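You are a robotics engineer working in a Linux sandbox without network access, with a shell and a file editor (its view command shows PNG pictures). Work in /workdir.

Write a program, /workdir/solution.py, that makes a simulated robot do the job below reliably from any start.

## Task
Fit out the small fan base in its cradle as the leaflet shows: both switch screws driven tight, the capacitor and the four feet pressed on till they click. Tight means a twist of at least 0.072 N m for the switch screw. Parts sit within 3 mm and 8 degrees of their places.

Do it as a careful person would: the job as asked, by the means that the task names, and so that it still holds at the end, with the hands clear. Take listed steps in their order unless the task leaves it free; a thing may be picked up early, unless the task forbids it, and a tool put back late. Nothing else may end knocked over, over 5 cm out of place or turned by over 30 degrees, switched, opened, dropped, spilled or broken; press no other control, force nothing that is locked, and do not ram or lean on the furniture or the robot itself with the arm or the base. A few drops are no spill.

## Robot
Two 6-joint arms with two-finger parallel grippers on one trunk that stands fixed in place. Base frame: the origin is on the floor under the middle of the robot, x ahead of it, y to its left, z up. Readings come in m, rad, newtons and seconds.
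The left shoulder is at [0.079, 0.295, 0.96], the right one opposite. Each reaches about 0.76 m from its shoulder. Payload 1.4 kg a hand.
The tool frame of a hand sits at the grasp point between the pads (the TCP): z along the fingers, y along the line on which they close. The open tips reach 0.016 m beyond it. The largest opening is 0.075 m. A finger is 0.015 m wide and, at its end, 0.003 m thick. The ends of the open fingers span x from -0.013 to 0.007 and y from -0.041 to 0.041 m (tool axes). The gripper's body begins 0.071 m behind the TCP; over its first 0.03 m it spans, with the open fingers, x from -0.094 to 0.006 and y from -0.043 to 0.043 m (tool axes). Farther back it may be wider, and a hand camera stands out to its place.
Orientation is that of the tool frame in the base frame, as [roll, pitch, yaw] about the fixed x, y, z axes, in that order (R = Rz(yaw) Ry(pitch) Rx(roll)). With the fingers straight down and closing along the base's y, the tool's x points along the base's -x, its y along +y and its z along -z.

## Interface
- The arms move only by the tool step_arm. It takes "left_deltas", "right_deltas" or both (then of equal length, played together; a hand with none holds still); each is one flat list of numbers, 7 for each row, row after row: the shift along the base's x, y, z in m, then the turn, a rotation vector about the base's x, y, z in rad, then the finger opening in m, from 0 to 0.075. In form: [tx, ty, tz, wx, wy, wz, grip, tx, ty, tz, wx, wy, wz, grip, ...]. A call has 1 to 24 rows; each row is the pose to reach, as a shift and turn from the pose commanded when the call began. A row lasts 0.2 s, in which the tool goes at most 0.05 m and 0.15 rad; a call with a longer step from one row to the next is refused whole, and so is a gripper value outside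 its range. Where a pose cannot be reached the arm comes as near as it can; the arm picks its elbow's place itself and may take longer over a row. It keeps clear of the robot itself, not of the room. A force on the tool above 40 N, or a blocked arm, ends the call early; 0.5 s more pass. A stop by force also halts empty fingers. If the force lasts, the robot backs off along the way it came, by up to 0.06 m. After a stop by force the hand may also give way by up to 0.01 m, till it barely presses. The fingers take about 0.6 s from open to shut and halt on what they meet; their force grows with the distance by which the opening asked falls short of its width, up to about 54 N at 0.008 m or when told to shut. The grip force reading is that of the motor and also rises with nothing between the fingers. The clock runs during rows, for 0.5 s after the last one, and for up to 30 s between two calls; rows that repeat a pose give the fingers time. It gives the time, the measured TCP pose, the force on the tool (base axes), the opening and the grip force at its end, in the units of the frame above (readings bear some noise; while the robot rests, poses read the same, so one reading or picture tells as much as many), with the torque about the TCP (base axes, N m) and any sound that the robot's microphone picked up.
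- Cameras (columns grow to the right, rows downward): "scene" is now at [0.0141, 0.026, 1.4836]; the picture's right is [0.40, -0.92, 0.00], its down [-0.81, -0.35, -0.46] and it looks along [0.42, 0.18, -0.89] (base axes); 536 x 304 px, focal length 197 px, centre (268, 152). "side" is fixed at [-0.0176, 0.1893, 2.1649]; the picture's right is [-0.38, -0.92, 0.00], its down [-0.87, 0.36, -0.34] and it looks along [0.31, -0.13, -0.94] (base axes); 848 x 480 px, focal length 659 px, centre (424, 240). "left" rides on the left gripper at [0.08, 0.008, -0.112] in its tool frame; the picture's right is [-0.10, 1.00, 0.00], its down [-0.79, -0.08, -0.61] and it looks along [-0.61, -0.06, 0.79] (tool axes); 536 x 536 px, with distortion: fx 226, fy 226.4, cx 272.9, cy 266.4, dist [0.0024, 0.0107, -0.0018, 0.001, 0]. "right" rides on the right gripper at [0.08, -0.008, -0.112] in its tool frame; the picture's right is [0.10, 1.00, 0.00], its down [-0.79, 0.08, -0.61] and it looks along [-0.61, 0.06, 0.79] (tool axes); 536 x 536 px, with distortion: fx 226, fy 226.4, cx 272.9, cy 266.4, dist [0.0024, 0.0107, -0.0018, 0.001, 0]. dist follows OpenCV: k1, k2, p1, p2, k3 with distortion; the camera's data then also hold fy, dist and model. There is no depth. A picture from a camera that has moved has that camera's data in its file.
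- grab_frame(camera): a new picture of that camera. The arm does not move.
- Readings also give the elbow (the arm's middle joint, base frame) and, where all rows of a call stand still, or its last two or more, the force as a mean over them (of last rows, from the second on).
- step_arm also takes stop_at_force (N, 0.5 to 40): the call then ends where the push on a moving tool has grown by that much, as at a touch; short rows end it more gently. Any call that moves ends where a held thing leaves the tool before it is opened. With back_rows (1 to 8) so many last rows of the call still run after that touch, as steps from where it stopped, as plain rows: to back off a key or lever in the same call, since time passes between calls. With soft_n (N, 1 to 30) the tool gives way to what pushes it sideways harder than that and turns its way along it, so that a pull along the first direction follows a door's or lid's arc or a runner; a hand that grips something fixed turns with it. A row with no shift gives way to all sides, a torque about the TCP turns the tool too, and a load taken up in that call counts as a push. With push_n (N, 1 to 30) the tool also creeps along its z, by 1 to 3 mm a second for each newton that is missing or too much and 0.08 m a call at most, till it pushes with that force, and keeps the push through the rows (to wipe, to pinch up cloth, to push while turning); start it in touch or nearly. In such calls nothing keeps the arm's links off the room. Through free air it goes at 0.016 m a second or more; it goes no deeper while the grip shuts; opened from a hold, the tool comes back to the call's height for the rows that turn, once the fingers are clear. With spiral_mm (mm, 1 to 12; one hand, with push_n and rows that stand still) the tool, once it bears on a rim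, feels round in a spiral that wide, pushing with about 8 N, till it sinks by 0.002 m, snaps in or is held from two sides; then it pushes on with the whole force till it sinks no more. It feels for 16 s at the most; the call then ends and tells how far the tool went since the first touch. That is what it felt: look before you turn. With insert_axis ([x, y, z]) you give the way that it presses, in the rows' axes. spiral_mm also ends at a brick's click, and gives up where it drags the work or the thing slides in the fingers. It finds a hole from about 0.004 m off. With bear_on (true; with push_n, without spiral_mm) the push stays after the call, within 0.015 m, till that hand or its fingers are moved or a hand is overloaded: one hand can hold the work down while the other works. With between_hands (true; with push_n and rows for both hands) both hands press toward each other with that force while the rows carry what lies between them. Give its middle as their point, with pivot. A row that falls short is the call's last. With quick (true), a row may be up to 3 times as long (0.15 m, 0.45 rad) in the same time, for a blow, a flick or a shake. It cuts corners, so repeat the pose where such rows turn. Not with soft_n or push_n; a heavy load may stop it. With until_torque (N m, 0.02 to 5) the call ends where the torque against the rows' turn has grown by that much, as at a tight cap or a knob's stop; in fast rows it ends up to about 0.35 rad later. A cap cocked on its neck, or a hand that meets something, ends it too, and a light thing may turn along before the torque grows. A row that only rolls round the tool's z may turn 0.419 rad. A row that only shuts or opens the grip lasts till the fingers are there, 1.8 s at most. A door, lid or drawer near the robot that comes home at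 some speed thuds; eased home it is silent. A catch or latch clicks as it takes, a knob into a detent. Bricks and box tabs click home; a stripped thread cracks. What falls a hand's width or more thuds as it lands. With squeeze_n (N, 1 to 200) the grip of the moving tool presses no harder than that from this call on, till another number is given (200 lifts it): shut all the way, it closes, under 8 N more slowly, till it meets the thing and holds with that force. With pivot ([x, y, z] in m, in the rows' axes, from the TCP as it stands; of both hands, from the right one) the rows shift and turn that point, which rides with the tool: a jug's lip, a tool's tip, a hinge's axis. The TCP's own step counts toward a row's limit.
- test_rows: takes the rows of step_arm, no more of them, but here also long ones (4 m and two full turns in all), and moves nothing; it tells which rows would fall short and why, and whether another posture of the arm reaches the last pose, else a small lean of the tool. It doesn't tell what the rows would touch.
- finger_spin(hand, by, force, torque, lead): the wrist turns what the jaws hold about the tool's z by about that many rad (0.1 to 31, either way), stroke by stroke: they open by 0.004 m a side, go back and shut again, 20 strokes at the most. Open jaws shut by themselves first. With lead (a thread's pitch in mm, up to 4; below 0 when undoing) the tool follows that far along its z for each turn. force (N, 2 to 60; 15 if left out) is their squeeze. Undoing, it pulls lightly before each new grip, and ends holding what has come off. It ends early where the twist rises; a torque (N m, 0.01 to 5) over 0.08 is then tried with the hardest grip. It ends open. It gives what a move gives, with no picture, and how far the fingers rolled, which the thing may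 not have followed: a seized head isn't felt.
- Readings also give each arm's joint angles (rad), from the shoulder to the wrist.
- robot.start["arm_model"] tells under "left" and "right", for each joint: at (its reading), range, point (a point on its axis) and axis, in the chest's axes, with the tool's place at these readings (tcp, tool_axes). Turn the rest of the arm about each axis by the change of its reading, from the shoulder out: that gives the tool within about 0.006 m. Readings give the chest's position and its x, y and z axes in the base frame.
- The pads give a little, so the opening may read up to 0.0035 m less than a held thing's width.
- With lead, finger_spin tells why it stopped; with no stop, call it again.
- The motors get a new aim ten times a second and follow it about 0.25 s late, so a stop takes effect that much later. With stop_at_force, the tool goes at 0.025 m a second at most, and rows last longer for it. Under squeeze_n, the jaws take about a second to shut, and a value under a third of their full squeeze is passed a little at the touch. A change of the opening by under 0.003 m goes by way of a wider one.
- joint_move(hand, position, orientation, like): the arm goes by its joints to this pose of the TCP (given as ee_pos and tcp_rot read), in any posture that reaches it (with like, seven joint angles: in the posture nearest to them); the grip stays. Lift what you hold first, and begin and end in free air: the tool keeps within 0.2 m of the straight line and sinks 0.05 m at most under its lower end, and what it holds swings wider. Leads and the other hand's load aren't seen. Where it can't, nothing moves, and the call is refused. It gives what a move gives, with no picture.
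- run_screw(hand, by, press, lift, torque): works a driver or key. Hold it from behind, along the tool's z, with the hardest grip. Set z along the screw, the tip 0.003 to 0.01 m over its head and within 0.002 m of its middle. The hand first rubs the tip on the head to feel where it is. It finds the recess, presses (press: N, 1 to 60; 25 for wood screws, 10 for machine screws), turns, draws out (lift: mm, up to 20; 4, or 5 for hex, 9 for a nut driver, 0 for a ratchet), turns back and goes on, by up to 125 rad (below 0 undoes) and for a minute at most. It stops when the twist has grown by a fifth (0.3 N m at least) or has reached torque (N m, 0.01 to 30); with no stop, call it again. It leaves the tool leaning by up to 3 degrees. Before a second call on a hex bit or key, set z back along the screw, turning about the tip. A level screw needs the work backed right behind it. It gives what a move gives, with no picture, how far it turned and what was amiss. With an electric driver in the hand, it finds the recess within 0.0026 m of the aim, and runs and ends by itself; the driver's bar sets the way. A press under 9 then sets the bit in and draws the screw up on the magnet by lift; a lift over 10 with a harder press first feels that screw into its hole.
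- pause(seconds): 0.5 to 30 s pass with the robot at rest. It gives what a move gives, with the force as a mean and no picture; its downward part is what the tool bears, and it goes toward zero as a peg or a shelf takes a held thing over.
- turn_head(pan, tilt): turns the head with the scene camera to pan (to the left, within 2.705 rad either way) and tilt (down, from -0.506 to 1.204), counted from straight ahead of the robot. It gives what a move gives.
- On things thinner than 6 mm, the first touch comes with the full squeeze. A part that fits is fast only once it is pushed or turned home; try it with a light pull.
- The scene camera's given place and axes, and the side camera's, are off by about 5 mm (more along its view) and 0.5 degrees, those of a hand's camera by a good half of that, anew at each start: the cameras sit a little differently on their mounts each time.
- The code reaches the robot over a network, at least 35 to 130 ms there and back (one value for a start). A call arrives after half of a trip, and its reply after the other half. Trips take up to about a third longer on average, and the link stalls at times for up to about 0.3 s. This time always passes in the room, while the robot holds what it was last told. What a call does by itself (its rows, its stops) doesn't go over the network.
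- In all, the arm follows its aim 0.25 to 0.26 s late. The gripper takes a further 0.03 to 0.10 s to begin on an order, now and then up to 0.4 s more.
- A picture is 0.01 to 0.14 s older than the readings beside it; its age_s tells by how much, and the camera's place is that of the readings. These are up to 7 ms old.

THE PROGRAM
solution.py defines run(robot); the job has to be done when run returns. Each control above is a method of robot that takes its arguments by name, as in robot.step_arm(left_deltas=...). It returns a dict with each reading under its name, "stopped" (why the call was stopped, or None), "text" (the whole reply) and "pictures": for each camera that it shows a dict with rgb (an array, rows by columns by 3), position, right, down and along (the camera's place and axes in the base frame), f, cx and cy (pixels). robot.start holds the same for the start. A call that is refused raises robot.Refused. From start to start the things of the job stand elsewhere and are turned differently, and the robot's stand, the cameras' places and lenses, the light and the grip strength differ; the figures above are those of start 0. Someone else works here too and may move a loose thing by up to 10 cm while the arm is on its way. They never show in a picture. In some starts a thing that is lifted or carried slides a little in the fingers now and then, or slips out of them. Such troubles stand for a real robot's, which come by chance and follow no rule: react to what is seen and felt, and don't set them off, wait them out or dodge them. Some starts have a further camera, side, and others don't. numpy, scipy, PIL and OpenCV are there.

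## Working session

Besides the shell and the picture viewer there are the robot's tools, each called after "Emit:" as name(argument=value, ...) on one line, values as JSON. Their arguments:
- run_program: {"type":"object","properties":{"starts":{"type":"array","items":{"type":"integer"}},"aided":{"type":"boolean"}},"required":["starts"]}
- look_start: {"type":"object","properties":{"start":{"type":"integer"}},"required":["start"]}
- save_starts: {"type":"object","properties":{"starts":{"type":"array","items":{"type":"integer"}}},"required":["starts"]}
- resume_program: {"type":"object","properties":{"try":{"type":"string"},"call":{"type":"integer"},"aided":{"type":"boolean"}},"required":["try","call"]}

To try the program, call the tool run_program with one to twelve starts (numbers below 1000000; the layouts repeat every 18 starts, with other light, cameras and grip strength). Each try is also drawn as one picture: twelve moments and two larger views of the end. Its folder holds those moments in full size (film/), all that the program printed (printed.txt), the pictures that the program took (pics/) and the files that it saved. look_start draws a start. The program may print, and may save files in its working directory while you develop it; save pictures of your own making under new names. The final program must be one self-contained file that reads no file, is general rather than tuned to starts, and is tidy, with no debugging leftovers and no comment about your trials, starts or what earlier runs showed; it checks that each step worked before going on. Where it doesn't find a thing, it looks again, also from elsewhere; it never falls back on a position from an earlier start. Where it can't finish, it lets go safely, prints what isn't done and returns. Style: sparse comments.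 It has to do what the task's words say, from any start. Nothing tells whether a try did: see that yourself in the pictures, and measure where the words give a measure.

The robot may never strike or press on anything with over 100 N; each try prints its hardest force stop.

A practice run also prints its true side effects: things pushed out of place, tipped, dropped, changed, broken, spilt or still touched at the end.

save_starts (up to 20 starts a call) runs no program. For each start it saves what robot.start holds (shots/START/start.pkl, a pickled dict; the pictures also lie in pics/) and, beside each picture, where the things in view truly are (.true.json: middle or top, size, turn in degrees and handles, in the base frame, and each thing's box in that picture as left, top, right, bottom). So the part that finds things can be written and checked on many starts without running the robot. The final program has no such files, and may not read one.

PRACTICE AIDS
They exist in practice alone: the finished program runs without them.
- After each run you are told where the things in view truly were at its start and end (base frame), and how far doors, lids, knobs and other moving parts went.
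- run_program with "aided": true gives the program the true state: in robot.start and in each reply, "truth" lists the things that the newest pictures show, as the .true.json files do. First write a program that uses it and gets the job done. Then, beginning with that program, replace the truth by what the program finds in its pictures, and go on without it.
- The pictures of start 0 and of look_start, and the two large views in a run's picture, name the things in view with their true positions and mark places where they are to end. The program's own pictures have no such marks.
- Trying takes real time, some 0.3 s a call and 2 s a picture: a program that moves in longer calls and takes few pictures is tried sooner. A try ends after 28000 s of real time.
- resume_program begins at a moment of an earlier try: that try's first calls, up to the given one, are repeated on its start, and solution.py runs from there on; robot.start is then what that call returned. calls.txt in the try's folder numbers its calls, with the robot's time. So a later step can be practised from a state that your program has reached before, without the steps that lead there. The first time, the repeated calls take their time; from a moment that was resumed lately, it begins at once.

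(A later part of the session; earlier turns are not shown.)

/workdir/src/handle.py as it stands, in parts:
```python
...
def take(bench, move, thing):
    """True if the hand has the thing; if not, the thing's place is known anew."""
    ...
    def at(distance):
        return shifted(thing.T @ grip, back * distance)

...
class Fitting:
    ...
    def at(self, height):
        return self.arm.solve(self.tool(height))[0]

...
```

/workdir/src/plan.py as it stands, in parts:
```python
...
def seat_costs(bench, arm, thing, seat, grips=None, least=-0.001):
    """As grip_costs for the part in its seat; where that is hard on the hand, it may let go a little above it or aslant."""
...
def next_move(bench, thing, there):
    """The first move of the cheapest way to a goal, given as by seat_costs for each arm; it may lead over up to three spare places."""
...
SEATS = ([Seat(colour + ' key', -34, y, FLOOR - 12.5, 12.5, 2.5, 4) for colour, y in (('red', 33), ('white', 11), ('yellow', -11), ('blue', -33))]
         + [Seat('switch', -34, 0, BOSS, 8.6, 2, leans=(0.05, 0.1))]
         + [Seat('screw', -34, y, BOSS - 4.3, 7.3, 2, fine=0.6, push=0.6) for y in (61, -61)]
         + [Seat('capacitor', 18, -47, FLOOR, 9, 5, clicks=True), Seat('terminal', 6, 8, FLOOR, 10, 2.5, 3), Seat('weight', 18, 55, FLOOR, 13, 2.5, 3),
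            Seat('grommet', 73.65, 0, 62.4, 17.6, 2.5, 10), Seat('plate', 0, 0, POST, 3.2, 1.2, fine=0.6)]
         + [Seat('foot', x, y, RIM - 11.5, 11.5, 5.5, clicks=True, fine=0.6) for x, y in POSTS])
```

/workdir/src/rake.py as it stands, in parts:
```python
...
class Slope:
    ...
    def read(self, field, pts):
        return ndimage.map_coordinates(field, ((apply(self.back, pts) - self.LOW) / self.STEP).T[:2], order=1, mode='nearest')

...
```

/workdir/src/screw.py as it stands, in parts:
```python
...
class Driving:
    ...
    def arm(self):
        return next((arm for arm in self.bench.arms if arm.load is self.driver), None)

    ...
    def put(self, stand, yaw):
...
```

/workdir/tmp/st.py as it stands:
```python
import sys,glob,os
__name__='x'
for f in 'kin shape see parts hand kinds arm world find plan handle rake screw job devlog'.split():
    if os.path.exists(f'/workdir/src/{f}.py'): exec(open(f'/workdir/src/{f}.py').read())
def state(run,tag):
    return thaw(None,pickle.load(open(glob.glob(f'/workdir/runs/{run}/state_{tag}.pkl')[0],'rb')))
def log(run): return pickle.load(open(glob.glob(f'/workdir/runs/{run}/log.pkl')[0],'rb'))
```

```bash
cd /workdir && cat > tmp/l10.py <<'EOF'
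exec(open('/workdir/tmp/st.py').read())
import time
for tag in ('17','18','19'):
    try: W=state('035_start154',tag)
    except Exception as e: print(tag,e);continue
    print(tag,[(t.at.round(3),t.rest,t.fitted,len(t.misses)) for t in W.things if t.name=='foot' and t.T is not None])
    for a in W.arms: a.fix=np.eye(4)
    for t in W.things:
        if t.name=='foot' and t.T is not None and t.rest==3:
            for clear in (0,1):
                if clear: t.misses=[]
                for seat in SEATS[12:]:
                    if seat.done: continue
                    there=[seat_costs(W,a,t,seat) for a in W.arms]
                    t0=time.time();m=next_move(W,t,there)
                    print('  clear',clear,seat.T[:2,3]*1e3,[round(x[0].min(),1) for x in there],m and (m.arm.name,round(m.cost,1),m.rest,round(math.degrees(math.acos(-m.take[2,2]))),round(math.degrees(math.acos(-m.put[2,2])))),round(time.time()-t0,1))
EOF
python tmp/l10.py
```

```text
17 [(array([ 0.5, -0.2,  0.8]), 0, False, 0), (array([ 0.4, -0.1,  0.8]), 0, False, 0), (array([ 0.6, -0.2,  0.8]), 0, False, 0), (array([ 0.5, -0. ,  0.8]), 3, False, 0)]
  clear 0 [56. 81.] [np.float64(1.7), np.float64(inf)] ('left', np.float64(12.0), 2, 55, 36) 5.3
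  clear 0 [ 56. -81.] [np.float64(7.6), np.float64(7.4)] ('left', np.float64(16.8), 2, 55, 36) 5.3
  clear 0 [-56.  81.] [np.float64(0.3), np.float64(7.5)] ('right', np.float64(10.6), 2, 54, 36) 4.9
  clear 0 [-56. -81.] [np.float64(1.2), np.float64(1.2)] ('right', np.float64(10.9), 2, 54, 36) 5.3
  clear 1 [56. 81.] [np.float64(1.7), np.float64(inf)] ('left', np.float64(12.0), 2, 55, 36) 6.2
  clear 1 [ 56. -81.] [np.float64(7.6), np.float64(7.4)] ('left', np.float64(16.8), 2, 55, 36) 6.3
  clear 1 [-56.  81.] [np.float64(0.3), np.float64(7.5)] ('right', np.float64(10.6), 2, 54, 36) 5.4
  clear 1 [-56. -81.] [np.float64(1.2), np.float64(1.2)] ('right', np.float64(10.9), 2, 54, 36) 5.5
18 [(array([0.7, 0.2, 0.8]), 0, True, 0), (array([ 0.4, -0.1,  0.8]), 0, False, 0), (array([ 0.6, -0.2,  0.8]), 0, False, 0), (array([ 0.5, -0. ,  0.8]), 3, False, 0)]
  clear 0 [ 56. -81.] [np.float64(7.6), np.float64(7.4)] ('left', np.float64(16.8), 2, 55, 36) 5.4
  clear 0 [-56.  81.] [np.float64(0.3), np.float64(7.5)] ('right', np.float64(10.3), 2, 54, 36) 5.0
  clear 0 [-56. -81.] [np.float64(1.2), np.float64(1.2)] ('right', np.float64(10.5), 2, 54, 36) 5.0
  clear 1 [ 56. -81.] [np.float64(7.6), np.float64(7.4)] ('left', np.float64(16.8), 2, 55, 36) 5.3
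  clear 1 [-56.  81.] [np.float64(0.3), np.float64(7.5)] ('right', np.float64(10.3), 2, 54, 36) 4.7
  clear 1 [-56. -81.] [np.float64(1.2), np.float64(1.2)] ('right', np.float64(10.5), 2, 54, 36) 5.5
19 [(array([0.7, 0.2, 0.8]), 0, True, 0), (array([ 0.4, -0.1,  0.8]), 0, False, 0), (array([ 0.6, -0.2,  0.8]), 0, False, 0), (array([ 0.5, -0.2,  0.8]), 3, False, 2)]
  clear 0 [ 56. -81.] [np.float64(7.6), np.float64(7.4)] ('right', np.float64(16.1), 2, 36, 54) 6.2
  clear 0 [-56.  81.] [np.float64(0.3), np.float64(7.5)] ('right', np.float64(10.0), 2, 36, 54) 6.7
  clear 0 [-56. -81.] [np.float64(1.2), np.float64(1.2)] ('right', np.float64(10.2), 2, 36, 54) 5.5
  clear 1 [ 56. -81.] [np.float64(7.6), np.float64(7.4)] ('left', np.float64(15.5), 2, 54, 36) 5.5
  clear 1 [-56.  81.] [np.float64(0.3), np.float64(7.5)] ('left', np.float64(9.7), 2, 54, 36) 5.4
  clear 1 [-56. -81.] [np.float64(1.2), np.float64(1.2)] ('left', np.float64(10.1), 2, 54, 36) 5.4
```

```bash
cd /workdir && cat src/world.py | tail -n +29
```

```text
class Bench:
    """What is known to stand where, and the ways round it."""

    def __init__(self, robot):
        self.robot = robot
        self.arms = [Arm(robot, name) for name in HANDS]
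        self.arms[0].partner, self.arms[1].partner = self.arms[::-1]
        self.rig, self.things, self.ceiling, self.clutter = None, [], TABLE + 0.16, None
        self.rng, self.learning, self.sighted = np.random.default_rng(0), True, []

    @property
    def base(self):
        return self.rig.base

    def mind_time(self):
        if max(arm.reply['t'] for arm in self.arms) > PATIENCE:
            raise TimeoutError('the job takes too long')

    def solids(self):
        fixed = [(shape, self.base) for shape in (BASE, CRADLE, LEAFLET)] if self.rig else []
        return fixed + [(t.shape, t.T) for t in self.things if t.T is not None]

    def room(self, arm, tools, balls=None, but=None, alone=False):
        """For each of the tool's poses the least distance of the hand from everything else."""
        tools, balls = np.reshape(tools, (-1, 4, 4)), arm.balls() if balls is None else balls
        if len(tools) > 120:
            return np.concatenate([self.room(arm, tools[k:k + 120], balls, but, alone) for k in range(0, len(tools), 120)])
        pts, r = balls[:, :3] @ tools[:, :3, :3].transpose(0, 2, 1) + tools[:, None, :3, 3], balls[:, 3]
        if arm is not None:
            pts, r = np.concatenate([pts, arm.wrist_motor(tools)[:, None]], 1), np.r_[r, 0.038]
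        d = pts[..., 2] - self.ceiling
        if arm is not None and self.rig:
            # the wall is thinner than the gaps between the balls, so what lies across it has to pass over it
            back = inv(self.base)
            tips = beyond_wall(apply(back, tools[:, :3] @ (0, 0, 0.012, 1)))[:, None]
            across = (beyond_wall(pts @ back[:3, :3].T + back[:3, 3]) * tips < 0) & (abs(tips) > 0.008)
            d[across] = np.minimum(d[across], pts[across, 2] - TABLE - RIM * MM)
        pts, r, d = pts.reshape(-1, 3), np.tile(r, len(tools)), d.ravel()
        solids = [(shape, T) for shape, T in self.solids() if but is None or T is not but.T] + self.sighted + [(TRUNK, np.eye(4))]
        if not alone:
            solids += arm.partner.solids()
        low, high = pts.min(0), pts.max(0)
        for shape, T in solids:
            middle, within = apply(T, shape.ball[:3]), shape.ball[3] + 0.04
            if np.linalg.norm(middle - middle.clip(low, high)) < within + 0.05:
                near = np.nonzero(np.einsum('ij,ij->i', pts - middle, pts - middle) < (within + r) ** 2)[0]
                if len(near):
                    d[near] = np.minimum(d[near], shape.depth(apply(inv(T), pts[near])))
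        if self.clutter is not None:
            near = pts[:, 2] - r < TABLE + 0.09
            d[near] = np.minimum(d[near], self.clutter.distance(pts[near]))
        return (d - r).reshape(len(tools), -1).min(1)

    def free(self, arm, a, b, margin):
        """Whether the joints' straight way keeps the margin; near its ends it may be as tight as they are."""
        way = np.linalg.norm((arm.tool(a) - arm.tool(b))[:3, 3]) + 0.1 * abs(b - a).max()
        slope = 0.3 * way * (abs(b - a)[[0, 4, 5]].max() > 0.02)

        def room(s):
            return self.room(arm, [arm.tool(a + k * (b - a)) for k in s])

        s = np.linspace(0, 1, int(abs(b - a).max() / 0.06) + 3)
        coarse = room(s)

        def needed(s):
            return np.minimum(margin, np.minimum(coarse[0] + np.where(coarse[0] < 0, 0.3 * way, slope) * s, coarse[-1] + slope * (1 - s)) - 0.002)

        if (coarse < needed(s)).any():
            return False
        tight = s[:-1][np.minimum(coarse[:-1], coarse[1:]) < 0.03]
        between_ = (tight[:, None] + s[1] * np.array([0.25, 0.5, 0.75])).ravel()
        return not len(tight) or (room(between_) >= needed(between_) - 0.003).all()

    def raised(self, arm, q, rise):
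        T = arm.tool(q)
        inward = unit(np.r_[arm.root[:2] - T[:2, 3], 0])
        for pull in (0, 0.15, 0.3, 0.6):
            up, room = arm.solve(shifted(T, (EZ + inward * pull) * rise))
            if room > 0:
                return up
        return q

    def way_clear(self, arm, q):
        """The posture and small steps on from it, each to where there is the most room."""
        path = [q]
        while len(path) < 10 and self.room(arm, arm.tool(path[-1]))[0] < 0.028:
            ends = path[-1] + self.rng.normal(0, 1, (80, 6)) * (0.012, 0.02, 0.04, 0.04, 0.04, 0.04)
            ends = ends.clip(np.maximum(arm.chain.lo + FRICTION, LOWEST), arm.chain.hi - FRICTION)
            tools = np.array([arm.tool(p) for end in ends for p in ((path[-1] + end) / 2, end)])
            path.append(ends[(self.room(arm, tools) + 0.1 * tools[:, 2, 3]).reshape(-1, 2).sum(1).argmax()])
        return path

    def route(self, arm, start, goal, margin=0.025):
        rises = sorted(((a, b) for a in (0, 0.04, 0.08, 0.14) for b in (0, 0.04, 0.08, 0.14)), key=sum)
        for hub in (False, True):
            for a, b in rises:
                way = [self.raised(arm, start, a)] * (a > 0) + [self.raised(arm, goal, b)] * (b > 0) + [goal]
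                if hub:
                    middle = (start + goal) / 2
                    way.insert(int(a > 0), np.r_[middle[0], 0.25, 1.3, 1.3, middle[4:]])
                if all(self.free(arm, p, q, margin) for p, q in zip([start] + way, way)):
                    return way
        return None

    def travel(self, arm, goal, grip=None, may_clear=True):
        arm.grip = arm.grip if grip is None else min(grip, OPEN)
        if self.room(arm, arm.tool(goal), alone=True)[0] < 0.001:
            say('goal blocked')
            return False
        for _ in range(2):
            way = self.route(arm, arm.q, goal)
            if way is None and may_clear:
                self.park(arm.partner)
                way = self.route(arm, arm.q, goal)
            if way is None:
                say('winding')
                out, into = self.way_clear(arm, arm.q), self.way_clear(arm, goal)
                way = next(filter(None, (self.route(arm, out[-1], into[-1], margin) for margin in (0.025, 0.012, 0.004))), None)
                way = way and out[1:] + way + into[-2::-1]
            if way is None:
                return False
            arrived = arm.follow(way)
            arm.fix = np.eye(4)
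            if arrived:
                return True
            say('not arrived', (arm.q - goal) * 1e3)
            arm.adrift = True
            if may_clear:
                self.park(arm.partner)
        return False

    def go(self, arm, goal, grip=None):
        if not self.travel(arm, goal, grip):
            raise Trouble('the %s arm does not get where it is sent' % arm.name)

    def park(self, arm):
        away = np.array([0.95 * arm.side * arm.chain.A[0, 2], -0.1, 1.55, 1.2, math.pi / 2, 0])
        if abs(arm.q - away).max() > 0.1:
            self.travel(arm, away, may_clear=False)

    # looking

    def outlooks(self, arm, target, distance, spin=None, tilt=None, show=None, slant=None):
        """Postures from which the arm's camera faces the target, the best first.
        show: points that should not be hidden. slant: the line of sight's angle from upright."""
        n, u = 2500, self.rng.uniform
        heading = math.atan2(*(target - arm.root)[1::-1]) + u(-0.5, 0.5, n) * (spin is None)
        turn = u(-2.2, 2.2, n) if spin is None else spin + u(-0.3, 0.3, n)
        lean = u(-0.3, 1.0, n) if tilt is None else tilt + u(-0.15, 0.15, n)
        R = Rotation.from_euler('ZYZ', np.c_[heading, -lean, turn]).as_matrix() @ DOWN
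        aside, far = u(-0.4, 0.4, n), distance / u(0.4, 1, n)
        ray = np.einsum('nij,nj->ni', R, np.c_[u(-0.42, -0.12, n), aside, np.ones(n)])
        ray /= np.linalg.norm(ray, axis=1)[:, None]
        eyes, tools = target - ray * far[:, None], np.tile(np.eye(4), (n, 1, 1))
        tools[:, :3, :3], tools[:, :3, 3] = R, eyes - R @ arm.lens[:3, 3]
        q, room = arm.reach(tools)
        ok = np.nonzero((room > 0.05) & (ray[:, 2] < -0.3))[0]
        cost = far / distance / -ray[:, 2] if slant is None else far / distance + 6 * (np.arccos(-ray[:, 2]) - slant) ** 2
        cost += aside ** 2 + 0.08 * abs(q - arm.q).max(1)
        ok = ok[np.argsort(cost[ok])][:400]
        if len(ok):
            ok = ok[self.room(arm, tools[ok]) > 0.03][:100]
        if show is not None:
            walls = [(shape, inv(T)) for shape, T in self.solids() + self.sighted if shape.depth(apply(inv(T), [target]))[0] > 0]
            hid = {}
            for k in ok[:40]:
                load = [(arm.load.shape, inv(tools[k] @ arm.load.held))] if arm.load else []
                hid[k] = np.any([shape.blocks(apply(back, show), apply(back, eyes[k])) for shape, back in walls + load], 0).mean()
            ok = sorted(hid, key=lambda k: cost[k] + 5 * hid[k])
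        return [arm.solve(tools[k])[0] for k in ok[:12]]

    def face(self, arm, target, distance, **how):
        for q in self.outlooks(arm, np.asarray(target), distance, **how):
            if self.route(arm, self.way_clear(arm, arm.q)[-1], q) is not None and self.travel(arm, q):
                return True
        return False

    def look_at(self, arm, target, distance, **how):
        return self.look(arm, target) if self.face(arm, target, distance, **how) else None

    def dress(self, view):
        """Work out where the camera was, by the joints and by the base in the picture, and what may hide things from it."""
        arm = view.arm
        stand, true = arm.links(view.q, view.play)
        tool = stand @ arm.chain.fk(true)
        view.fix = view.earlier
        if view.seen is not None:
            A = adjoint(pose(None, -tool[:3, 3]) @ self.base)
            stiff = A.T @ np.diag(1 / np.square([0.003] * 3 + [0.008] * 3)) @ A
            now, before = (untwist(inv(self.base) @ T) for T in (tool @ arm.mount() @ view.seen, inv(view.earlier) @ self.base))
            x = np.linalg.solve(view.info / 4 + 3 * stiff, view.info / 4 @ now + 2 * stiff @ before)
            view.fix = self.base @ inv(self.base @ twist(x))
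        view.tool = view.fix @ tool
        view.T = view.tool @ arm.mount()
        view.hiders = [(hand_shape(round(view.gap / MM)), view.tool, 0.0012), (hand_shape(round(view.beside[1] / MM)), view.beside[0], 0.003)]
        view.hiders += [(t.shape, t.T, -0.0003 if t.name == 'plate' else 0.0008) for t in self.things if t.T is not None]
        view.load = view.tool @ arm.load.held if arm.load else None
        if arm.load:
            view.hiders.append((arm.load.shape, view.load, 0.0012))

    def look(self, arm, target=None):
        view = View(self.robot.grab_frame(camera=arm.name)['pictures'][arm.name])
        view.arm, view.q, view.play, view.gap, view.earlier = arm, arm.q, arm.play, arm.gap, arm.fix
        view.beside, view.seen, view.share, view.target = (arm.partner.tool(), arm.partner.gap), None, 0.0, target
        self.dress(view)
        # seen edge on, the near rim and the far rim are too easily mixed up
        rays = view.T[:3, 3] - apply(self.base, BASE.P[view.visible(BASE, self.base)])
        if np.sum(rays[:, 2] > 0.17 * np.linalg.norm(rays, axis=1)) > (150 if self.learning else 60):
            known = sum(s[0] is arm for s in self.rig.sightings) > 3
            fit = fit_edges(BASE, self.base, [view], [0.006] * 3 + [0.02] * 3, (5, 4, 3, 2, 1.5, 1.5)) if known else None
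            if fit is None or fit.share < 0.6:
                search = (42, (-0.1, -0.05, 0, 0.05, 0.1)) if self.learning else (15,)
                guess = view.T @ inv(swing_to_match(BASE, self.base, view, *search)) @ self.base
                other = fit_edges(BASE, guess, [view], [0.02] * 3 + [0.1] * 3, (10, 8, 6, 5, 4, 3, 2, 2, 1.5, 1.5)) if self.learning else \
                    fit_edges(BASE, guess, [view], [0.006] * 3 + [0.02] * 3, (6, 5, 4, 3, 2, 1.5, 1.5), self.base)
                fit = other if fit is None or other.share > fit.share + 0.1 else fit
            view.share = fit.share
            if fit.share > 0.5:
                view.seen, view.info = inv(view.T) @ fit.T, fit.info
                if self.learning:
                    self.rig.add(view, fit)
                self.dress(view)
        arm.fix = view.fix
        view.hiders += [(BASE, self.base, 0), (CRADLE, self.base, 0)]
        return view

    def find_base(self):
        pan, tilt = self.robot.start['head pan, tilt']
        for turn in (0, 0.4, -0.4, 0.8, -0.8):
            self.robot.turn_head(pan=pan + turn, tilt=tilt)
            view = View(self.robot.grab_frame(camera='scene')['pictures']['scene'])
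            hsv = cv2.cvtColor(view.rgb, cv2.COLOR_RGB2HSV)
            teal = (abs(hsv[..., 0] - 92.0) < 9) & (hsv[..., 1] > 90) & (hsv[..., 2] > 30)
            outlines = cv2.findContours(teal.astype(np.uint8), cv2.RETR_EXTERNAL, cv2.CHAIN_APPROX_NONE)[0]
            for outline in sorted(outlines, key=cv2.contourArea, reverse=True)[:3]:
                middle, size, angle = cv2.minAreaRect(view.on_level(outline[:, 0], TABLE + 0.075)[:, :2].astype(np.float32))
                if 0.13 < min(size) < 0.2 and 0.18 < max(size) < 0.25:
                    yaw = math.radians(angle + 90 * (size[0] > size[1]))
                    yaw += math.pi * (np.dot(middle, (math.cos(yaw), math.sin(yaw))) < 0)
                    self.rig = Rig(self.arms, flat(*middle, TABLE, yaw))
                    return
        raise Trouble('the fan base is not in sight')
```

```bash
cd /workdir && cat src/find.py
```

```text
# ---------------------------------------------------------------- finding the parts

COMPASS = np.array([[math.cos(a), math.sin(a)] for a in np.arange(16) * math.pi / 8])
FAMILY = {GREY: (GREY, BENCH), RED: (RED,), YELLOW: (YELLOW,), BLUE: (BLUE,), GREEN: (GREEN, MAT), WOOD: (WOOD,)}
BENCH_TOP = np.array([(x, y, 0) for x in np.arange(-0.18, 0.14, 0.008) for y in np.arange(-0.32, 0.32, 0.008)])
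USUALLY_AT = {'plate': (0, 0.3, 0), 'driver': (0.1, -0.3, 0)}


def paint(view, mask, shape, T, value=1):
    M = inv(view.T) @ T
    for corners in shape.corners:
        X = apply(M, corners)
        if shape is LEAFLET:
            X = (X + (X[:, None] - X) * np.linspace(0, 1, 30)[:, None, None, None]).reshape(-1, 3)
            X = X[abs(X[:, :2]).max(1) < 1.5 * X[:, 2]]
        X = X[X[:, 2] > 0.005]
        if len(X) > 2:
            cv2.fillConvexPoly(mask, cv2.convexHull(np.round(view.pixels(X) * 8).astype(np.int32)), value, shift=3)
    return mask


def grown(mask, by):
    return cv2.dilate(mask.astype(np.uint8), cv2.getStructuringElement(cv2.MORPH_ELLIPSE, (2 * by + 1,) * 2)) > 0


def sort_colours(bench, view):
    """Gives the view a colour name for each pixel, its shade against the bench, and a mask of what stands out."""
    top = apply(bench.base, BENCH_TOP)
    top = top[view.inside(view.project(top)) & (apply(inv(view.T), top)[:, 2] > 0.02)]
    L = np.log(view.img + 6)
    hue = np.stack([L[..., 0] - L[..., 1], L[..., 2] - L[..., 1]], -1)
    arm, (x, y) = view.arm, np.round(view.project(top[~view.hidden(top)])).astype(int).T
    bare = hue[y, x][(L[y, x, 1] > 3.8) & (np.linalg.norm(hue[y, x] - arm.tint, axis=1) < arm.tint_doubt)]
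    if len(bare) > 60:
        arm.tint, arm.tint_doubt = np.median(bare, 0), 0.1
    tint = arm.tint
    view.colour = np.array([cdist(row - tint, HUES, 'sqeuclidean').argmin(1) for row in hue], np.uint8)
    light, plain = L[::4, ::4, 1], (view.colour[::4, ::4] == BENCH) & (L[::4, ::4, 1] > 3.6)
    weight = plain
    for _ in range(2):
        share = cv2.GaussianBlur(weight.astype(np.float32), (0, 0), 7)
        level = (cv2.GaussianBlur(light * weight, (0, 0), 7) + 5e-3) / (share + 1e-3)
        weight = plain & (abs(light - level) < 0.2)
    view.shade = (L[..., 1] - cv2.resize(level, L.shape[1::-1])).astype(np.float16)
    view.odd = (view.colour != BENCH) | (view.shade < -0.6) | (view.shade > 0.22)


class Blob:
    def __init__(self, view, pixels, unsure):
        reach = pixels @ COMPASS.T
        ends = pixels[reach.argmax(0)]
        self.reach, self.middle = reach.max(0) + 0.4, pixels.mean(0)
        self.sure = ~unsure[ends[:, 1], ends[:, 0]]
        self.shade = float(np.median(view.shade[pixels[:, 1], pixels[:, 0]]))


def blobs(view, colour, hidden):
    mask = view.odd & np.isin(view.colour, FAMILY[colour]) & ~hidden
    others = view.odd & ~mask & ~hidden & (cv2.erode(view.odd.astype(np.uint8), np.ones((5, 5))) > 0)
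    strong = np.isin(view.colour, (RED, YELLOW, BLUE, TEAL, GREEN, WOOD)) & others
    strong = cv2.morphologyEx(strong.astype(np.uint8), cv2.MORPH_OPEN, np.ones((4, 4)))
    if colour == GREY:
        mask &= ~grown(strong & (view.colour != WOOD), 2)
    unsure = grown(hidden, 2) | (grown(strong, 3) if colour == GREY else False) | (grown(others, 2) if colour == WOOD else False)
    unsure[:3], unsure[-3:], unsure[:, :3], unsure[:, -3:] = True, True, True, True
    solid = cv2.morphologyEx(mask.astype(np.uint8), cv2.MORPH_CLOSE, np.ones((3, 3)))
    if colour != GREY:
        solid = cv2.morphologyEx(solid, cv2.MORPH_OPEN, np.ones((3, 3)))
    count, names, stats, _ = cv2.connectedComponentsWithStats(solid)
    for k in np.nonzero(stats[1:, 4] > 14)[0] + 1:
        x, y, w, h = stats[k, :4]
        yield Blob(view, np.argwhere(names[y:y + h, x:x + w] == k)[:, ::-1] + (x, y), unsure)


def guesses(view, blob, kind, floor):
    """Ways the part could lie to cover the blob, as (misfit, rest, pose), the best first."""
    out = []
    if blob.sure.sum() < 9:
        return out
    for index, rest in enumerate(kind.rests):
        yaws = kind.yaws(rest, math.pi / 12)
        turned_ = np.array([flat(0, 0, floor, a) @ rest for a in yaws])
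        pts = kind.blob @ turned_[:, :3, :3].transpose(0, 2, 1) + turned_[:, None, :3, 3]
        level = (pts[0, :, 2].max() + pts[0, :, 2].min()) / 2
        middle, weight = np.tile(blob.middle, (len(yaws), 1)), blob.sure + 0.02
        solver = np.linalg.pinv(COMPASS * weight[:, None]) * weight
        for turn in range(3):
            at = view.on_level(middle, level) * (1, 1, 0)
            uv = view.project((pts + at[:, None]).reshape(-1, 3)).reshape(len(yaws), -1, 2)
            reach = (uv @ COMPASS.T).max(1)
            step = (blob.reach - reach) @ solver.T
            left = blob.reach - reach - step @ COMPASS.T
            left -= np.clip(np.average(left, 1, weight), -0.5, 0.5 if kind.colour == GREY else 1.2)[:, None]
            size = (reach[:, :8] + reach[:, 8:]).mean(1)
            misfit = np.sqrt(np.mean(np.where(blob.sure, left, np.maximum(left, 0)) ** 2, 1) * 16 / blob.sure.sum()) / (size + 10)
            middle = middle + step
            if misfit.min() > 0.2:
                break
        at = view.on_level(middle, level) * (1, 1, 0)
        dips = np.nonzero((misfit <= np.roll(misfit, 1)) & (misfit <= np.roll(misfit, -1)) & (misfit < 0.085))[0]
        out += [(misfit[k], index, shifted(turned_[k], at[k])) for k in dips]
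    return sorted(out, key=lambda g: g[0] + 0.012 * (g[1] > 0))


def lying(kind, T, slack=0.004, spin=0.2, sink=0.0):
    """The stiffness of a pose on the bench, for fit_edges."""
    R = np.kron(np.eye(2), T[:3, :3])
    height, lean = kind.give
    stiff = R.T @ np.diag(1 / np.square([slack, slack, max(height * MM, sink), lean, lean, spin])) @ R
    stiff[5, 5] += 1e6 * kind.round
    return stiff


@functools.lru_cache(None)
def screw_facets():
    """Small patches of the screw's surface: their places, and their normals scaled by their areas."""
    line, ring = np.array([(0, 0), *SCREW_PROFILE, (16, 0)]) * (MM, MM / 2), np.c_[disc(2, n=40), np.zeros(40)]
    pts, normals = [], []
    for a, b in zip(line, line[1:]):
        n = math.ceil(math.dist(a, b) / 0.0005)
        for z, r in a + np.outer(np.arange(n) + 0.5, b - a) / n:
            pts.append(ring * r + EZ * z)
            normals.append((ring * (b - a)[0] - EZ * (b - a)[1]) / n * r * math.pi / 20)
    return np.vstack(pts), np.vstack(normals)


class Glint:
    """A screw mirrors its ground, except on the faces that mirror the room: these show as a greyer patch round the place."""

    def __init__(self, view, at, within):
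        self.view, self.scale = view, view.f[0] / max(0.05, apply(inv(view.T), at)[2])
        self.size = 2 * int((within + 0.011) * self.scale) + 1
        self.corner = np.round(view.project(at)[0]) - self.size // 2
        uv = np.indices((self.size,) * 2)[::-1].transpose(1, 2, 0) + self.corner
        L, ground = np.log(view.colours(uv) + 6), HUES[TEAL if at[2] > TABLE + 0.035 else BENCH]
        hue, way = L[..., ::2] - L[..., 1:2] - view.arm.tint - ground, HUES[GREY] - ground
        grey = hue @ way / (way @ way)
        grey -= np.median(grey[abs(grey) < 0.6]) if (abs(grey) < 0.6).any() else 0
        width = int(0.013 * self.scale) | 1
        broad = cv2.morphologyEx(cv2.GaussianBlur(np.float32(grey), (0, 0), 1), cv2.MORPH_OPEN, cv2.getStructuringElement(cv2.MORPH_ELLIPSE, (width, width)))
        grey -= np.maximum(0, cv2.dilate(broad, np.ones((3, 3))))
        hands = paint(view, np.zeros(view.rgb.shape[:2], np.uint8), *view.hiders[0][:2])
        unknown = grown(broad > 0.35, 1) | grown(cv2.remap(hands, *np.float32(uv.transpose(2, 0, 1)), cv2.INTER_NEAREST), 2) | (abs(hue @ unit(way[::-1] * (1, -1))) > 0.3)
        uv = uv.reshape(-1, 2)
        unknown |= (view.hidden(view.on_level(uv, at[2])) | ~view.inside(uv)).reshape(grey.shape)
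        self.known, self.grey = np.float32(~unknown), np.float32(grey.clip(0, 1) * ~unknown)
        self.field = np.float32(np.clip(grey / 0.65, 0, 1) - 0.45) * self.known

    def template(self, T):
        eye, (pts, normals) = apply(inv(T), self.view.T[:3, 3]), screw_facets()
        ray = unit(KINDS['screw'].middle - eye)
        facing = -normals @ ray
        ok = facing > 0
        ok[ok] = ~SCREW.blocks(pts[ok], eye, -0.0003)
        rise = (ray + 2 * normals * (facing / np.sum(normals ** 2, 1))[:, None]) @ T[2, :3]
        shine = np.maximum(np.clip(0.5 + 2 * rise, 0, 1), 0.6 * (pts[:, 2] < 0.0118))
        uv, half = self.view.project(apply(T, np.vstack([KINDS['screw'].middle, pts[ok]]))), int(0.011 * self.scale)
        picture = np.histogram2d(*(uv[1:] - uv[0]).T[::-1], [np.arange(-half - 0.5, half + 1)] * 2, weights=(shine * facing)[ok])[0]
        return cv2.GaussianBlur(np.float32(picture * self.scale ** 2), (0, 0), 0.7), uv[0] - self.corner

    def slide(self, picture, template):
        return cv2.filter2D(picture, -1, template, borderType=cv2.BORDER_CONSTANT) / (0.001 * self.scale) ** 2

    def likeness(self, T):
        """How much of the patch a screw within some 2 mm of T accounts for, however brightly it shines."""
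        template, centre = self.template(T)
        template = cv2.GaussianBlur(template, (0, 0), 0.8)
        away = np.sum((np.indices(self.grey.shape)[::-1].transpose(1, 2, 0) - centre) ** 2, 2) / (0.002 * self.scale) ** 2
        return np.max(self.slide(self.grey, template) ** 2 / (self.slide(self.known + 0.05, template ** 2) + 1e-6) - 0.6 * away)

    def match(self, T, doubt):
        """Slide the screw over the patch; doubt: how far it may be from T along x, y and z. The share tells how well it is filled."""
        template, centre = self.template(T)
        at = apply(T, KINDS['screw'].middle)
        J = (self.view.project(at + np.eye(3) * MM) - self.view.project(at)).T / MM * doubt
        moves = (np.indices(self.field.shape)[::-1].transpose(1, 2, 0) - centre) @ np.linalg.pinv(J).T
        match = self.slide(self.field, template)
        score = match - 0.6 * np.sum(moves ** 2, 2)
        best = np.unravel_index(score.argmax(), score.shape)
        weight = np.exp((score - score[best]) / 0.7)
        area = self.slide(self.known, template)[best]
        return Fit(shifted(T, np.average(moves, (0, 1), weight[..., None] * np.ones(3)) * doubt), None, 0.2 + 2 * match[best] / (area + 3), area, score[best])


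def screw_ways(views, at):
    """The ways a screw near the point may lie, as (score up to 100, rest, pose), by the closest pictures together; the best first."""
    views = [v for v in views if v.inside(v.project(at))[0] and apply(inv(v.T), at)[2] > 0.05 and not v.hidden(at[None])[0]] or views
    glints = [Glint(view, at, 0.012) for view in sorted(views, key=lambda v: math.dist(v.T[:3, 3], at))[:4]]
    floor, ways = TABLE + FLOOR * MM * (at[2] > TABLE + 0.035), []
    for rest, yaw in [(0, 0), (2, 0)] + [(1, k * math.pi / 12) for k in range(24)]:
        fit = glints[0].match(flat(at[0], at[1], floor, yaw) @ KINDS['screw'].rests[rest], (0.004, 0.004, 0.0003))
        ways.append((sum(glint.likeness(fit.T) for glint in glints), rest, fit.T))
    best = max(1, *(way[0] for way in ways))
    return sorted(((100 * score / best - (0, 3, 16)[rest], rest, T) for score, rest, T in ways), key=lambda way: -way[0])


def lead(ways, T):
    """By how much the ways in which the screw points as at T are ahead of the others."""
    alike = np.array([way[2][:3, 2] @ T[:3, 2] > 0.8 for way in ways])
    scores = np.array([way[0] for way in ways])
    return scores[alike].max(initial=-99) - scores[~alike].max()


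class Sighting(Thing):
    def __init__(self, name, rest, fit, score, view):
        super().__init__(name, fit.T, rest)
        self.share, self.score, self.view, self.middle = fit.share, score, view, self.at
        self.weight = 1 / np.linalg.norm(self.middle - view.T[:3, 3]) ** 2

    def matches(self, other, within):
        return self.name == other.name and (self.rest == other.rest or self.name == 'screw') and math.dist(self.middle, other.middle) < within


def sightings(view, names, hidden, where, floor=TABLE):
    """The parts of these names that the picture may show at places which pass the test where."""
    out = []
    for colour in {KINDS[name].colour for name in names}:
        for blob in blobs(view, colour, hidden):
            if view.rays(blob.middle)[0, 2] > -0.15 or not where(view.on_level(blob.middle, floor + 0.012)[0]):
                continue
            options = [(misfit + 0.012 * (rest > 0), name, rest, T) for name in names
                       if KINDS[name].colour == colour and KINDS[name].off_shade(blob.shade) < 0.35
                       for misfit, rest, T in guesses(view, blob, KINDS[name], floor)[:3]]
            options.sort(key=lambda o: o[0])
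            for misfit, name, rest, T in options[:4]:
                if misfit < options[0][0] + 0.03:
                    kind = KINDS[name]
                    reaches = (8, 6, 4, 3, 2, 1.5) if kind.shape.ball[3] > 0.04 else (3, 2, 1.5, 1.5)
                    fit = fit_edges(kind.shape, T, [view], lying(kind, T), reaches)
                    score = fit.share - 7 * misfit - kind.off_shade(blob.shade) - 0.015 * (~blob.sure).sum() + 0.25 * (name == 'driver' and misfit < 0.025)
                    out.append(Sighting(name, rest, fit, score, view))
                    out[-1].dbg = (fit.share, misfit, blob.shade, blob.sure.sum())
    return out


def plate_sightings(view, base, hidden):
    """The plate is too large to show as a whole blob: its outline is slid over the picture as seen from above."""
    kind, step, size = KINDS['plate'], 0.004, (140, 270)
    pts = apply(base, np.indices((*size, 1)).reshape(3, -1).T * step + (-0.3, -0.54, 0.013))
    X = apply(inv(view.T), pts)
    uv = view.pixels(X)
    ok = view.inside(uv) & (X[:, 2] > 0.02) & (np.linalg.norm(X, axis=1) < 0.6)
    x, y = np.round(uv[ok]).astype(int).T
    field = np.zeros(len(pts), np.float32)
    field[ok] = np.where((view.colour[y, x] == GREY) & (view.shade[y, x] < -0.1), 1, -1) * ~hidden[y, x]
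    if (field > 0).sum() < 800:
        return []
    cells, best = (np.indices((69, 69, 1)).reshape(3, -1).T - (34, 34, 0)) * step, (1.15, None)
    for yaw in np.radians(np.arange(0, 180, 6)):
        d = kind.shape.depth(cells @ rot(EZ * yaw) + EZ * 0.001)
        inner, ring = d < 0, (d > 0.002) & (d < 0.014)
        match = cv2.filter2D(field.reshape(size), -1, (inner / inner.sum() - ring / ring.sum()).reshape(69, 69), borderType=cv2.BORDER_CONSTANT)
        if match.max() > best[0]:
            best = match.max(), flat(*(pts[match.argmax()] - EZ * 0.003), yaw_of(base) + yaw)
    if best[1] is None:
        return []
    fit = fit_edges(kind.shape, best[1], [view], lying(kind, best[1]), (8, 6, 5, 4, 3, 2, 1.5, 1.5))
    return [Sighting('plate', 0, fit, fit.share * best[0] / 1.7, view)]


def outline_sightings(bench, view, name, around, again=True):
    """Slide the part's outline over the picture round a place, which also finds it where it touches something else."""
< truncated lines 265-266 >
...ct(around))[0]:
        return []
    hidden = screened(bench, view)
    if name == 'screw':
        glint = Glint(view, around, 0.04)
        starts = [flat(*around[:2], TABLE, k * math.pi / 4) @ kind.rests[k > 0] for k in range(9)]
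        fit = max((glint.match(T, (0.03, 0.03, 0.0003)) for T in starts), key=lambda fit: fit.score)
        at = apply(fit.T, kind.middle)
        (u, v), (x, y, _) = view.project(at)[0].round().astype(int).clip(0, len(hidden) - 1), apply(inv(bench.base), at)
        return [Sighting(name, 0, fit, min(0.6, fit.score / 30), view)] if -0.243 < x < 0.151 and (y > -0.375 or bench.things) and not hidden[v, u] else []
    above = copy.copy(view)
    above.T, above.dist, above.c, above.f = pose(DOWN, view.T[:3, 3]), np.zeros(5), 0, np.full(2, (view.T[2, 3] - around[2]) / 0.0015)
    above.c = size // 2 - above.project(around)[0]
    pts = above.on_level(np.indices((size, size)).reshape(2, -1).T[:, ::-1], around[2])
    uv, options = np.float32(view.project(pts)).reshape(size, size, 2), []
    shadow = (view.colour == BENCH) & (view.shade < 0) & (kind.shade > -0.4)
    own = np.isin(view.colour, FAMILY[kind.colour])
    field = cv2.remap(np.float32(np.select([hidden, shadow | ~view.odd, own], [0, -1, 1], -0.3)), uv, None, cv2.INTER_LINEAR)
    for index, rest in enumerate(kind.rests):
        for yaw in kind.yaws(rest, math.pi / 12):
            T = flat(*around[:2], TABLE, yaw) @ rest
            inner = paint(above, np.zeros((size, size), np.uint8), kind.shape, T) > 0
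            ring = grown(inner, 4) & ~grown(inner, 1)
            match = cv2.filter2D(field, -1, inner / inner.sum() - 0.8 * ring / ring.sum(), borderType=cv2.BORDER_CONSTANT)
            options.append((match.max() - 0.03 * (index > 0), index, shifted(T, pts[match.argmax()] - around)))
    options.sort(key=lambda option: -option[0])
    if again and options[0][0] > 0.8:
        return outline_sightings(bench, view, name, options[0][2][:3, 3], False)
    out = []
    for match, index, T in options[:6]:
        if match > 0.9:
            fit = fit_edges(kind.shape, T, [view], lying(kind, T), (5, 4, 3, 2, 1.5, 1.5))
            out.append(Sighting(name, index, fit, fit.share - 0.25 - 0.3 * max(0, 1.5 - match), view))
            out[-1].dbg = (fit.share, match)
    return out


def agree(seen, wanted, tipped):
    """Sort sightings into things, the best attested first. wanted: how many there are of each name; tipped: the odds of a block on its side."""
    wanted, found = dict(wanted), []
    seen = [s for s in seen if s.score > 0.2]
    while True:
        best = (0.0, None)
        for seed in seen:
            if wanted.get(seed.name, 0) > 0:
                near, votes = 0.006 + 0.1 * KINDS[seed.name].shape.ball[3], {}
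                for s in seen:
                    if s.matches(seed, near):
                        votes[s.view] = max(votes.get(s.view, 0), (s.score - 0.2) ** 2 * s.weight * (1 if not s.rest else 0.75 if s.kind.round else tipped))
                merit = sum(votes.values()) + votes[seed.view] * seed.score
                best = (merit, seed) if merit > best[0] else best
        merit, seed = best
        if seed is None:
            return found
        seed.merit = merit
        found.append(seed)
        wanted[seed.name] -= 1
        back, shape = inv(seed.T), KINDS[seed.name].shape
        seen = [s for s in seen if shape.depth(apply(back, [s.at]))[0] > 0.006 or {s.name, seed.name} == {'driver', 'tool block'}]


class Clutter:
    """The space taken by whatever else stands on the bench, carved out of the pictures."""
    STEP, LOW, CELLS = 0.005, np.array([-0.32, -0.56, 0.003]), (104, 200, 20)

    def __init__(self, base, views, things):
        self.back = inv(base)
        cells = (*self.CELLS[:2], 10)
        pts = apply(base, np.indices(cells).reshape(3, -1).T * self.STEP + self.LOW)
        empty, filled, low = np.zeros(len(pts), bool), np.zeros(len(pts), int), np.arange(len(pts))
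        for view, known in views:
            X = apply(inv(view.T), pts[low])
            uv = view.pixels(X)
            ok = view.inside(uv) & (X[:, 2] > 0.02) & (np.linalg.norm(X, axis=1) < 0.5)
            x, y = np.round(uv[ok]).astype(int).T
            odd = cv2.morphologyEx((view.odd & (view.colour != MAT)).astype(np.uint8), cv2.MORPH_OPEN, np.ones((3, 3))) > 0
            empty[low[ok]] |= ~grown(odd | known, 2)[y, x]
            filled[low[ok]] += (odd & ~known)[y, x]
            low = low[~empty[low]]
        solid = ndimage.binary_opening(((filled > 1) & ~empty).reshape(cells), np.ones((2, 2, 1)))
        floor = pts[::cells[2]]
        taken = solid.any(2)
        for plate in (t for t in things if t.name == 'plate'):
            taken |= (plate.shape.depth(apply(inv(plate.T), floor) * (1, 1, 0)) < 0.01).reshape(taken.shape)
        self.floor = ndimage.distance_transform_edt(~taken).astype(np.float32) * self.STEP
        # among the parts of the job, what is left over is shadow or lies flat
        own = ConvexHull(np.vstack([apply(base, CRADLE.hull)] + [apply(t.T, t.shape.hull) for t in things])[:, :2]).equations
        beyond = (floor[:, :2] @ own[:, :2].T + own[:, 2]).max(1).reshape(taken.shape)
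        solid[beyond < 0.02] = False
        # farther out, things of the bench's own colour may stand unseen
        self.floor = np.minimum(self.floor, np.maximum(0.006, 0.015 - beyond))
        solid = np.pad(solid, ((0, 0), (0, 0), (0, self.CELLS[2] - cells[2])))
        solid[0, 0, 0] = True
        self.field = ndimage.distance_transform_edt(~solid).astype(np.float32) * self.STEP - 0.002

    def distance(self, pts):
        cell = (apply(self.back, pts) - self.LOW) / self.STEP
        return ndimage.map_coordinates(self.field, cell.T, order=1, mode='nearest') + np.maximum(cell[:, 2] - self.CELLS[2], 0) * self.STEP

    def bare(self, pts):
        """How far round the points the bench top is bare."""
        return ndimage.map_coordinates(self.floor, ((apply(self.back, pts) - self.LOW) / self.STEP).T[:2], order=1, mode='nearest')


def screened(bench, view, wide=False, but=()):
    """The pixels in which the robot, the fixtures or the known things may stand."""
    if not hasattr(view, 'odd'):
        sort_colours(bench, view)
    hands, rest, leaflet = np.zeros((3,) + view.odd.shape, np.uint8)
    paint(view, hands, hand_shape(round(view.gap / MM)), view.tool)
    paint(view, hands, hand_shape(round(view.beside[1] / MM)), view.beside[0])
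    if view.load is not None:
        paint(view, hands, view.arm.load.shape, view.load)
    for shape, T in bench.solids():
        if shape not in (LEAFLET, *but):
            paint(view, rest, shape, T)
    paint(view, leaflet, LEAFLET, bench.base @ pose(None, -EX * 0.006))
    leaflet = grown(leaflet, 2) & ~np.isin(view.colour, (YELLOW, WOOD, BENCH))
    return grown(hands, 4) | leaflet | (grown(rest, 3) if wide else grown(rest & view.odd, 1))


def floor_sightings(bench, view, name):
    """What has fallen into the base stands out against its teal floor."""
    inner, blank = copy.copy(view), np.zeros((2,) + view.odd.shape, np.uint8)
    inner.odd, inner.shade = view.colour != TEAL, np.full(view.odd.shape, KINDS[name].shade)
    inner.colour = np.select([~inner.odd, (view.colour == MAT) & (KINDS[name].colour == GREY)], [BENCH, GREY], view.colour.astype(int))
    hidden = screened(bench, inner, but=(BASE, CRADLE)) | grown(paint(view, blank[0], HOLES, bench.base), 1)
    hidden |= paint(view, blank[1], INSIDE, bench.base) == 0
    return sightings(inner, [name], hidden, lambda p: beyond_wall(apply(inv(bench.base), p)) < 0, TABLE + FLOOR * MM)


def study(bench, view, names):
    def on_bench(p):
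        x, y, _ = apply(inv(bench.base), p)
        return -0.35 < x < 0.3 and -0.55 < y < 0.45 and np.linalg.norm(p - view.T[:3, 3]) < 0.55

    bench.dress(view)
    view.hiders += [(BASE, bench.base, 0), (CRADLE, bench.base, 0)]
    hidden, small = screened(bench, view), [name for name in names if name != 'plate']
    seen = sightings(view, small, hidden, on_bench)
    seen += plate_sightings(view, bench.base, hidden) if 'plate' in names else []
    seen += floor_sightings(bench, view, small[0]) if bench.things and small else []
    vars(view).pop('img', None)
    return seen


def glance(bench, target, distance, **how):
    """A picture of the point by the nearer hand."""
    for arm in sorted(bench.arms, key=lambda a: np.linalg.norm(target - a.root)):
        bench.park(arm.partner)
        view = bench.look_at(arm, target, distance, **how)
        if view is not None:
            return view
    return None


def search(bench, wanted, views, near=None):
    """Find the wanted things: in the pictures at hand, by a closer look at what is in doubt, and by looking round."""
    seen, slid = [], set()

    def likely(sightings):
        """The parts of other jobs lie farther out."""
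        return [s for s in sightings for x, y, _ in [apply(inv(bench.base), s.at)]
                if -0.27 < x < 0.19 and -0.42 < y < 0.34 or near is not None and math.dist(s.at[:2], near[:2]) < 0.13]

    def stock():
        found = [s for s in agree(seen, wanted, tipped) if s.merit > 0.15]
        return found, [name for name in wanted if sum(s.name == name for s in found) < wanted[name] and ('block' not in name or len(wanted) == 1)]

    def slide(view, name):
        around = near if view.target is None else view.target
        fresh = (view, name) not in slid and around is not None
        slid.add((view, name))
        return likely(outline_sightings(bench, view, name, around)) if fresh else []

    seen += likely(s for view in views for s in study(bench, view, list(wanted)))
    spots = [(-0.16, y, 0) for y in (0, -0.25, 0.25)] + [(0.115, y, 0) for y in (0.05, -0.05, 0.15, -0.15, -0.3)] + [(0, 0.3, 0), (0, -0.3, 0)]
    spots, checked, tipped = list(apply(bench.base, spots)), [], 0.6 if bench.things else 0.15
    if near is not None:
        spots = [np.r_[near[:2] + 0.09 * d, TABLE] for d in [np.zeros(2), *COMPASS[2::4]]] + spots
    for _ in range(28):
        seen += [s for view, name in itertools.product(views, stock()[1]) for s in slide(view, name)]
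        found, missing = stock()
        if not bench.things and any(s.name == 'driver' and s.merit > 1 for s in found):
            bench.sighted, bench.ceiling = [(s.shape, s.T) for s in found], TABLE + 0.045
        looks = [sum(math.dist(s.at, p) < 0.02 for p in checked) for s in found]
        odd = [s.rest > 0 and s.name != 'screw' for s in found]
        doubtful = [(s, n) for s, n, o in zip(found, looks, odd) if n < (s.merit < 12 and o) + (s.merit < 5 or o) and 'block' not in s.name]
        say('search', [(s.name, s.rest, round(float(s.merit), 1)) for s in found if s.merit < 9 or s.rest], 'missing', missing)
        if doubtful:
            s, n = doubtful[0]
            checked.append(s.at)
            view = glance(bench, s.at, 0.13 + 1.6 * s.shape.ball[3], show=s.skin, spin=1.1 if n else None)
        elif missing and spots:
            k = min(range(len(spots)), key=lambda k: np.linalg.norm(spots[k] - apply(bench.base, USUALLY_AT[missing[0]]))) \
                if missing[0] in USUALLY_AT and near is None else 0
            spot = spots.pop(k)
            spot = spot + EZ * (FLOOR * MM * (beyond_wall(apply(inv(bench.base), spot)) < 0) + 0.005)
            view = glance(bench, spot, 0.32 if 'plate' in missing else 0.22, show=spot + np.c_[COMPASS * 0.02, np.zeros(16)])
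        else:
            break
        if view is not None:
            views.append(view)
            new = likely(study(bench, view, list(wanted)))
            if doubtful and not any(o.matches(s, 0.008 + 0.1 * s.shape.ball[3]) and o.score > 0.3 for o in new):
                new += slide(view, s.name)
                if not view.hidden(s.at[None])[0] and not any(o.matches(s, 0.008 + 0.1 * s.shape.ball[3]) and o.score > 0.3 for o in new):
                    for o in seen:
                        o.weight *= 0.01 if o.matches(s, 0.015) else 1
            seen += new
    found = stock()[0]
    for screw in (s for s in found if s.name == 'screw'):
        for spin in (1.2, -1.2, None):
            ways = screw_ways(views, screw.at)
            _, screw.rest, screw.T = ways[0]
            say('screw ways', screw.rest, 'score %.0f lead %.1f' % (ways[0][0], lead(ways, screw.T)), screw.T[:3, 2], tru('screw', screw.at))
            if spin is None or lead(ways, screw.T) > 6:
                break
            view = glance(bench, screw.at, 0.14, show=screw.skin, spin=spin, slant=0.6)
            views += [view] * (view is not None)
    return found


def recover(bench, thing, near, views=()):
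    """Find a thing again that is not where it was."""
    thing.T, thing.near = None, near
    found = search(bench, {thing.name: 1}, list(views), near)
    if not found:
        raise Missing('the %s is not to be found' % thing.name)
    thing.T, thing.rest = found[0].T, found[0].rest


def seek_lost(bench, seats):
    for thing in bench.things:
        if thing.T is None and thing.held is None and any(seat.name == thing.name for seat in seats):
            recover(bench, thing, thing.near)


def survey(bench):
    """Calibrate both arms on the base, and find every part."""
    views = []
    for arm in bench.arms:
        bench.park(arm)
    bench.find_base()
    for arm in bench.arms:
        own = []
        for spin, tilt, grip in ((0, 0.2, OPEN), (1.3, 0.2, 0.05), (-1.3, 0.2, 0.03), (0, 0.7, OPEN)):
            arm.grip = grip
            own.append(bench.look_at(arm, apply(bench.base, (0, 0, 0.06)), 0.24, spin=spin, tilt=tilt))
        arm.grip = 0.02
        spots = [(-0.16, 0.22, 0.24), (-0.17, 0, 0.24), (0.12, 0.06, 0.24), (0.02, 0.28, 0.32), (0.12, -0.12, 0.24)] if arm.side > 0 else \
            [(-0.17, -0.12, 0.24), (-0.14, -0.32, 0.24), (0.11, -0.3, 0.28), (0.1, -0.14, 0.24)]
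        for x, y, distance in spots:
            spot = apply(bench.base, (x, y, 0.005))
            own.append(bench.look_at(arm, spot, distance, show=spot + np.c_[COMPASS * 0.02, np.zeros(16)]))
        own = [view for view in own if view is not None]
        arm.measure_mount(own)
        for view in own:
            vars(view).pop('img', None)
        views += own
        bench.park(arm)
    for _ in range(3):
        bench.rig.improve()
    bench.learning = False
    for s in search(bench, {name: NUMBER.get(name, 1) for name in KINDS}, views):
        bench.things.append(Thing(s.name, s.T, s.rest))
    bench.clutter = Clutter(bench.base, [(view, screened(bench, view, True)) for view in views], bench.things)
    bench.sighted, bench.ceiling, bench.front = [], TABLE, min(apply(inv(bench.base), t.at)[0] for t in bench.things)
    for name in KINDS:
        bench.things += [Thing(name, None, 0) for _ in range(NUMBER.get(name, 1) - sum(t.name == name for t in bench.things))]
```

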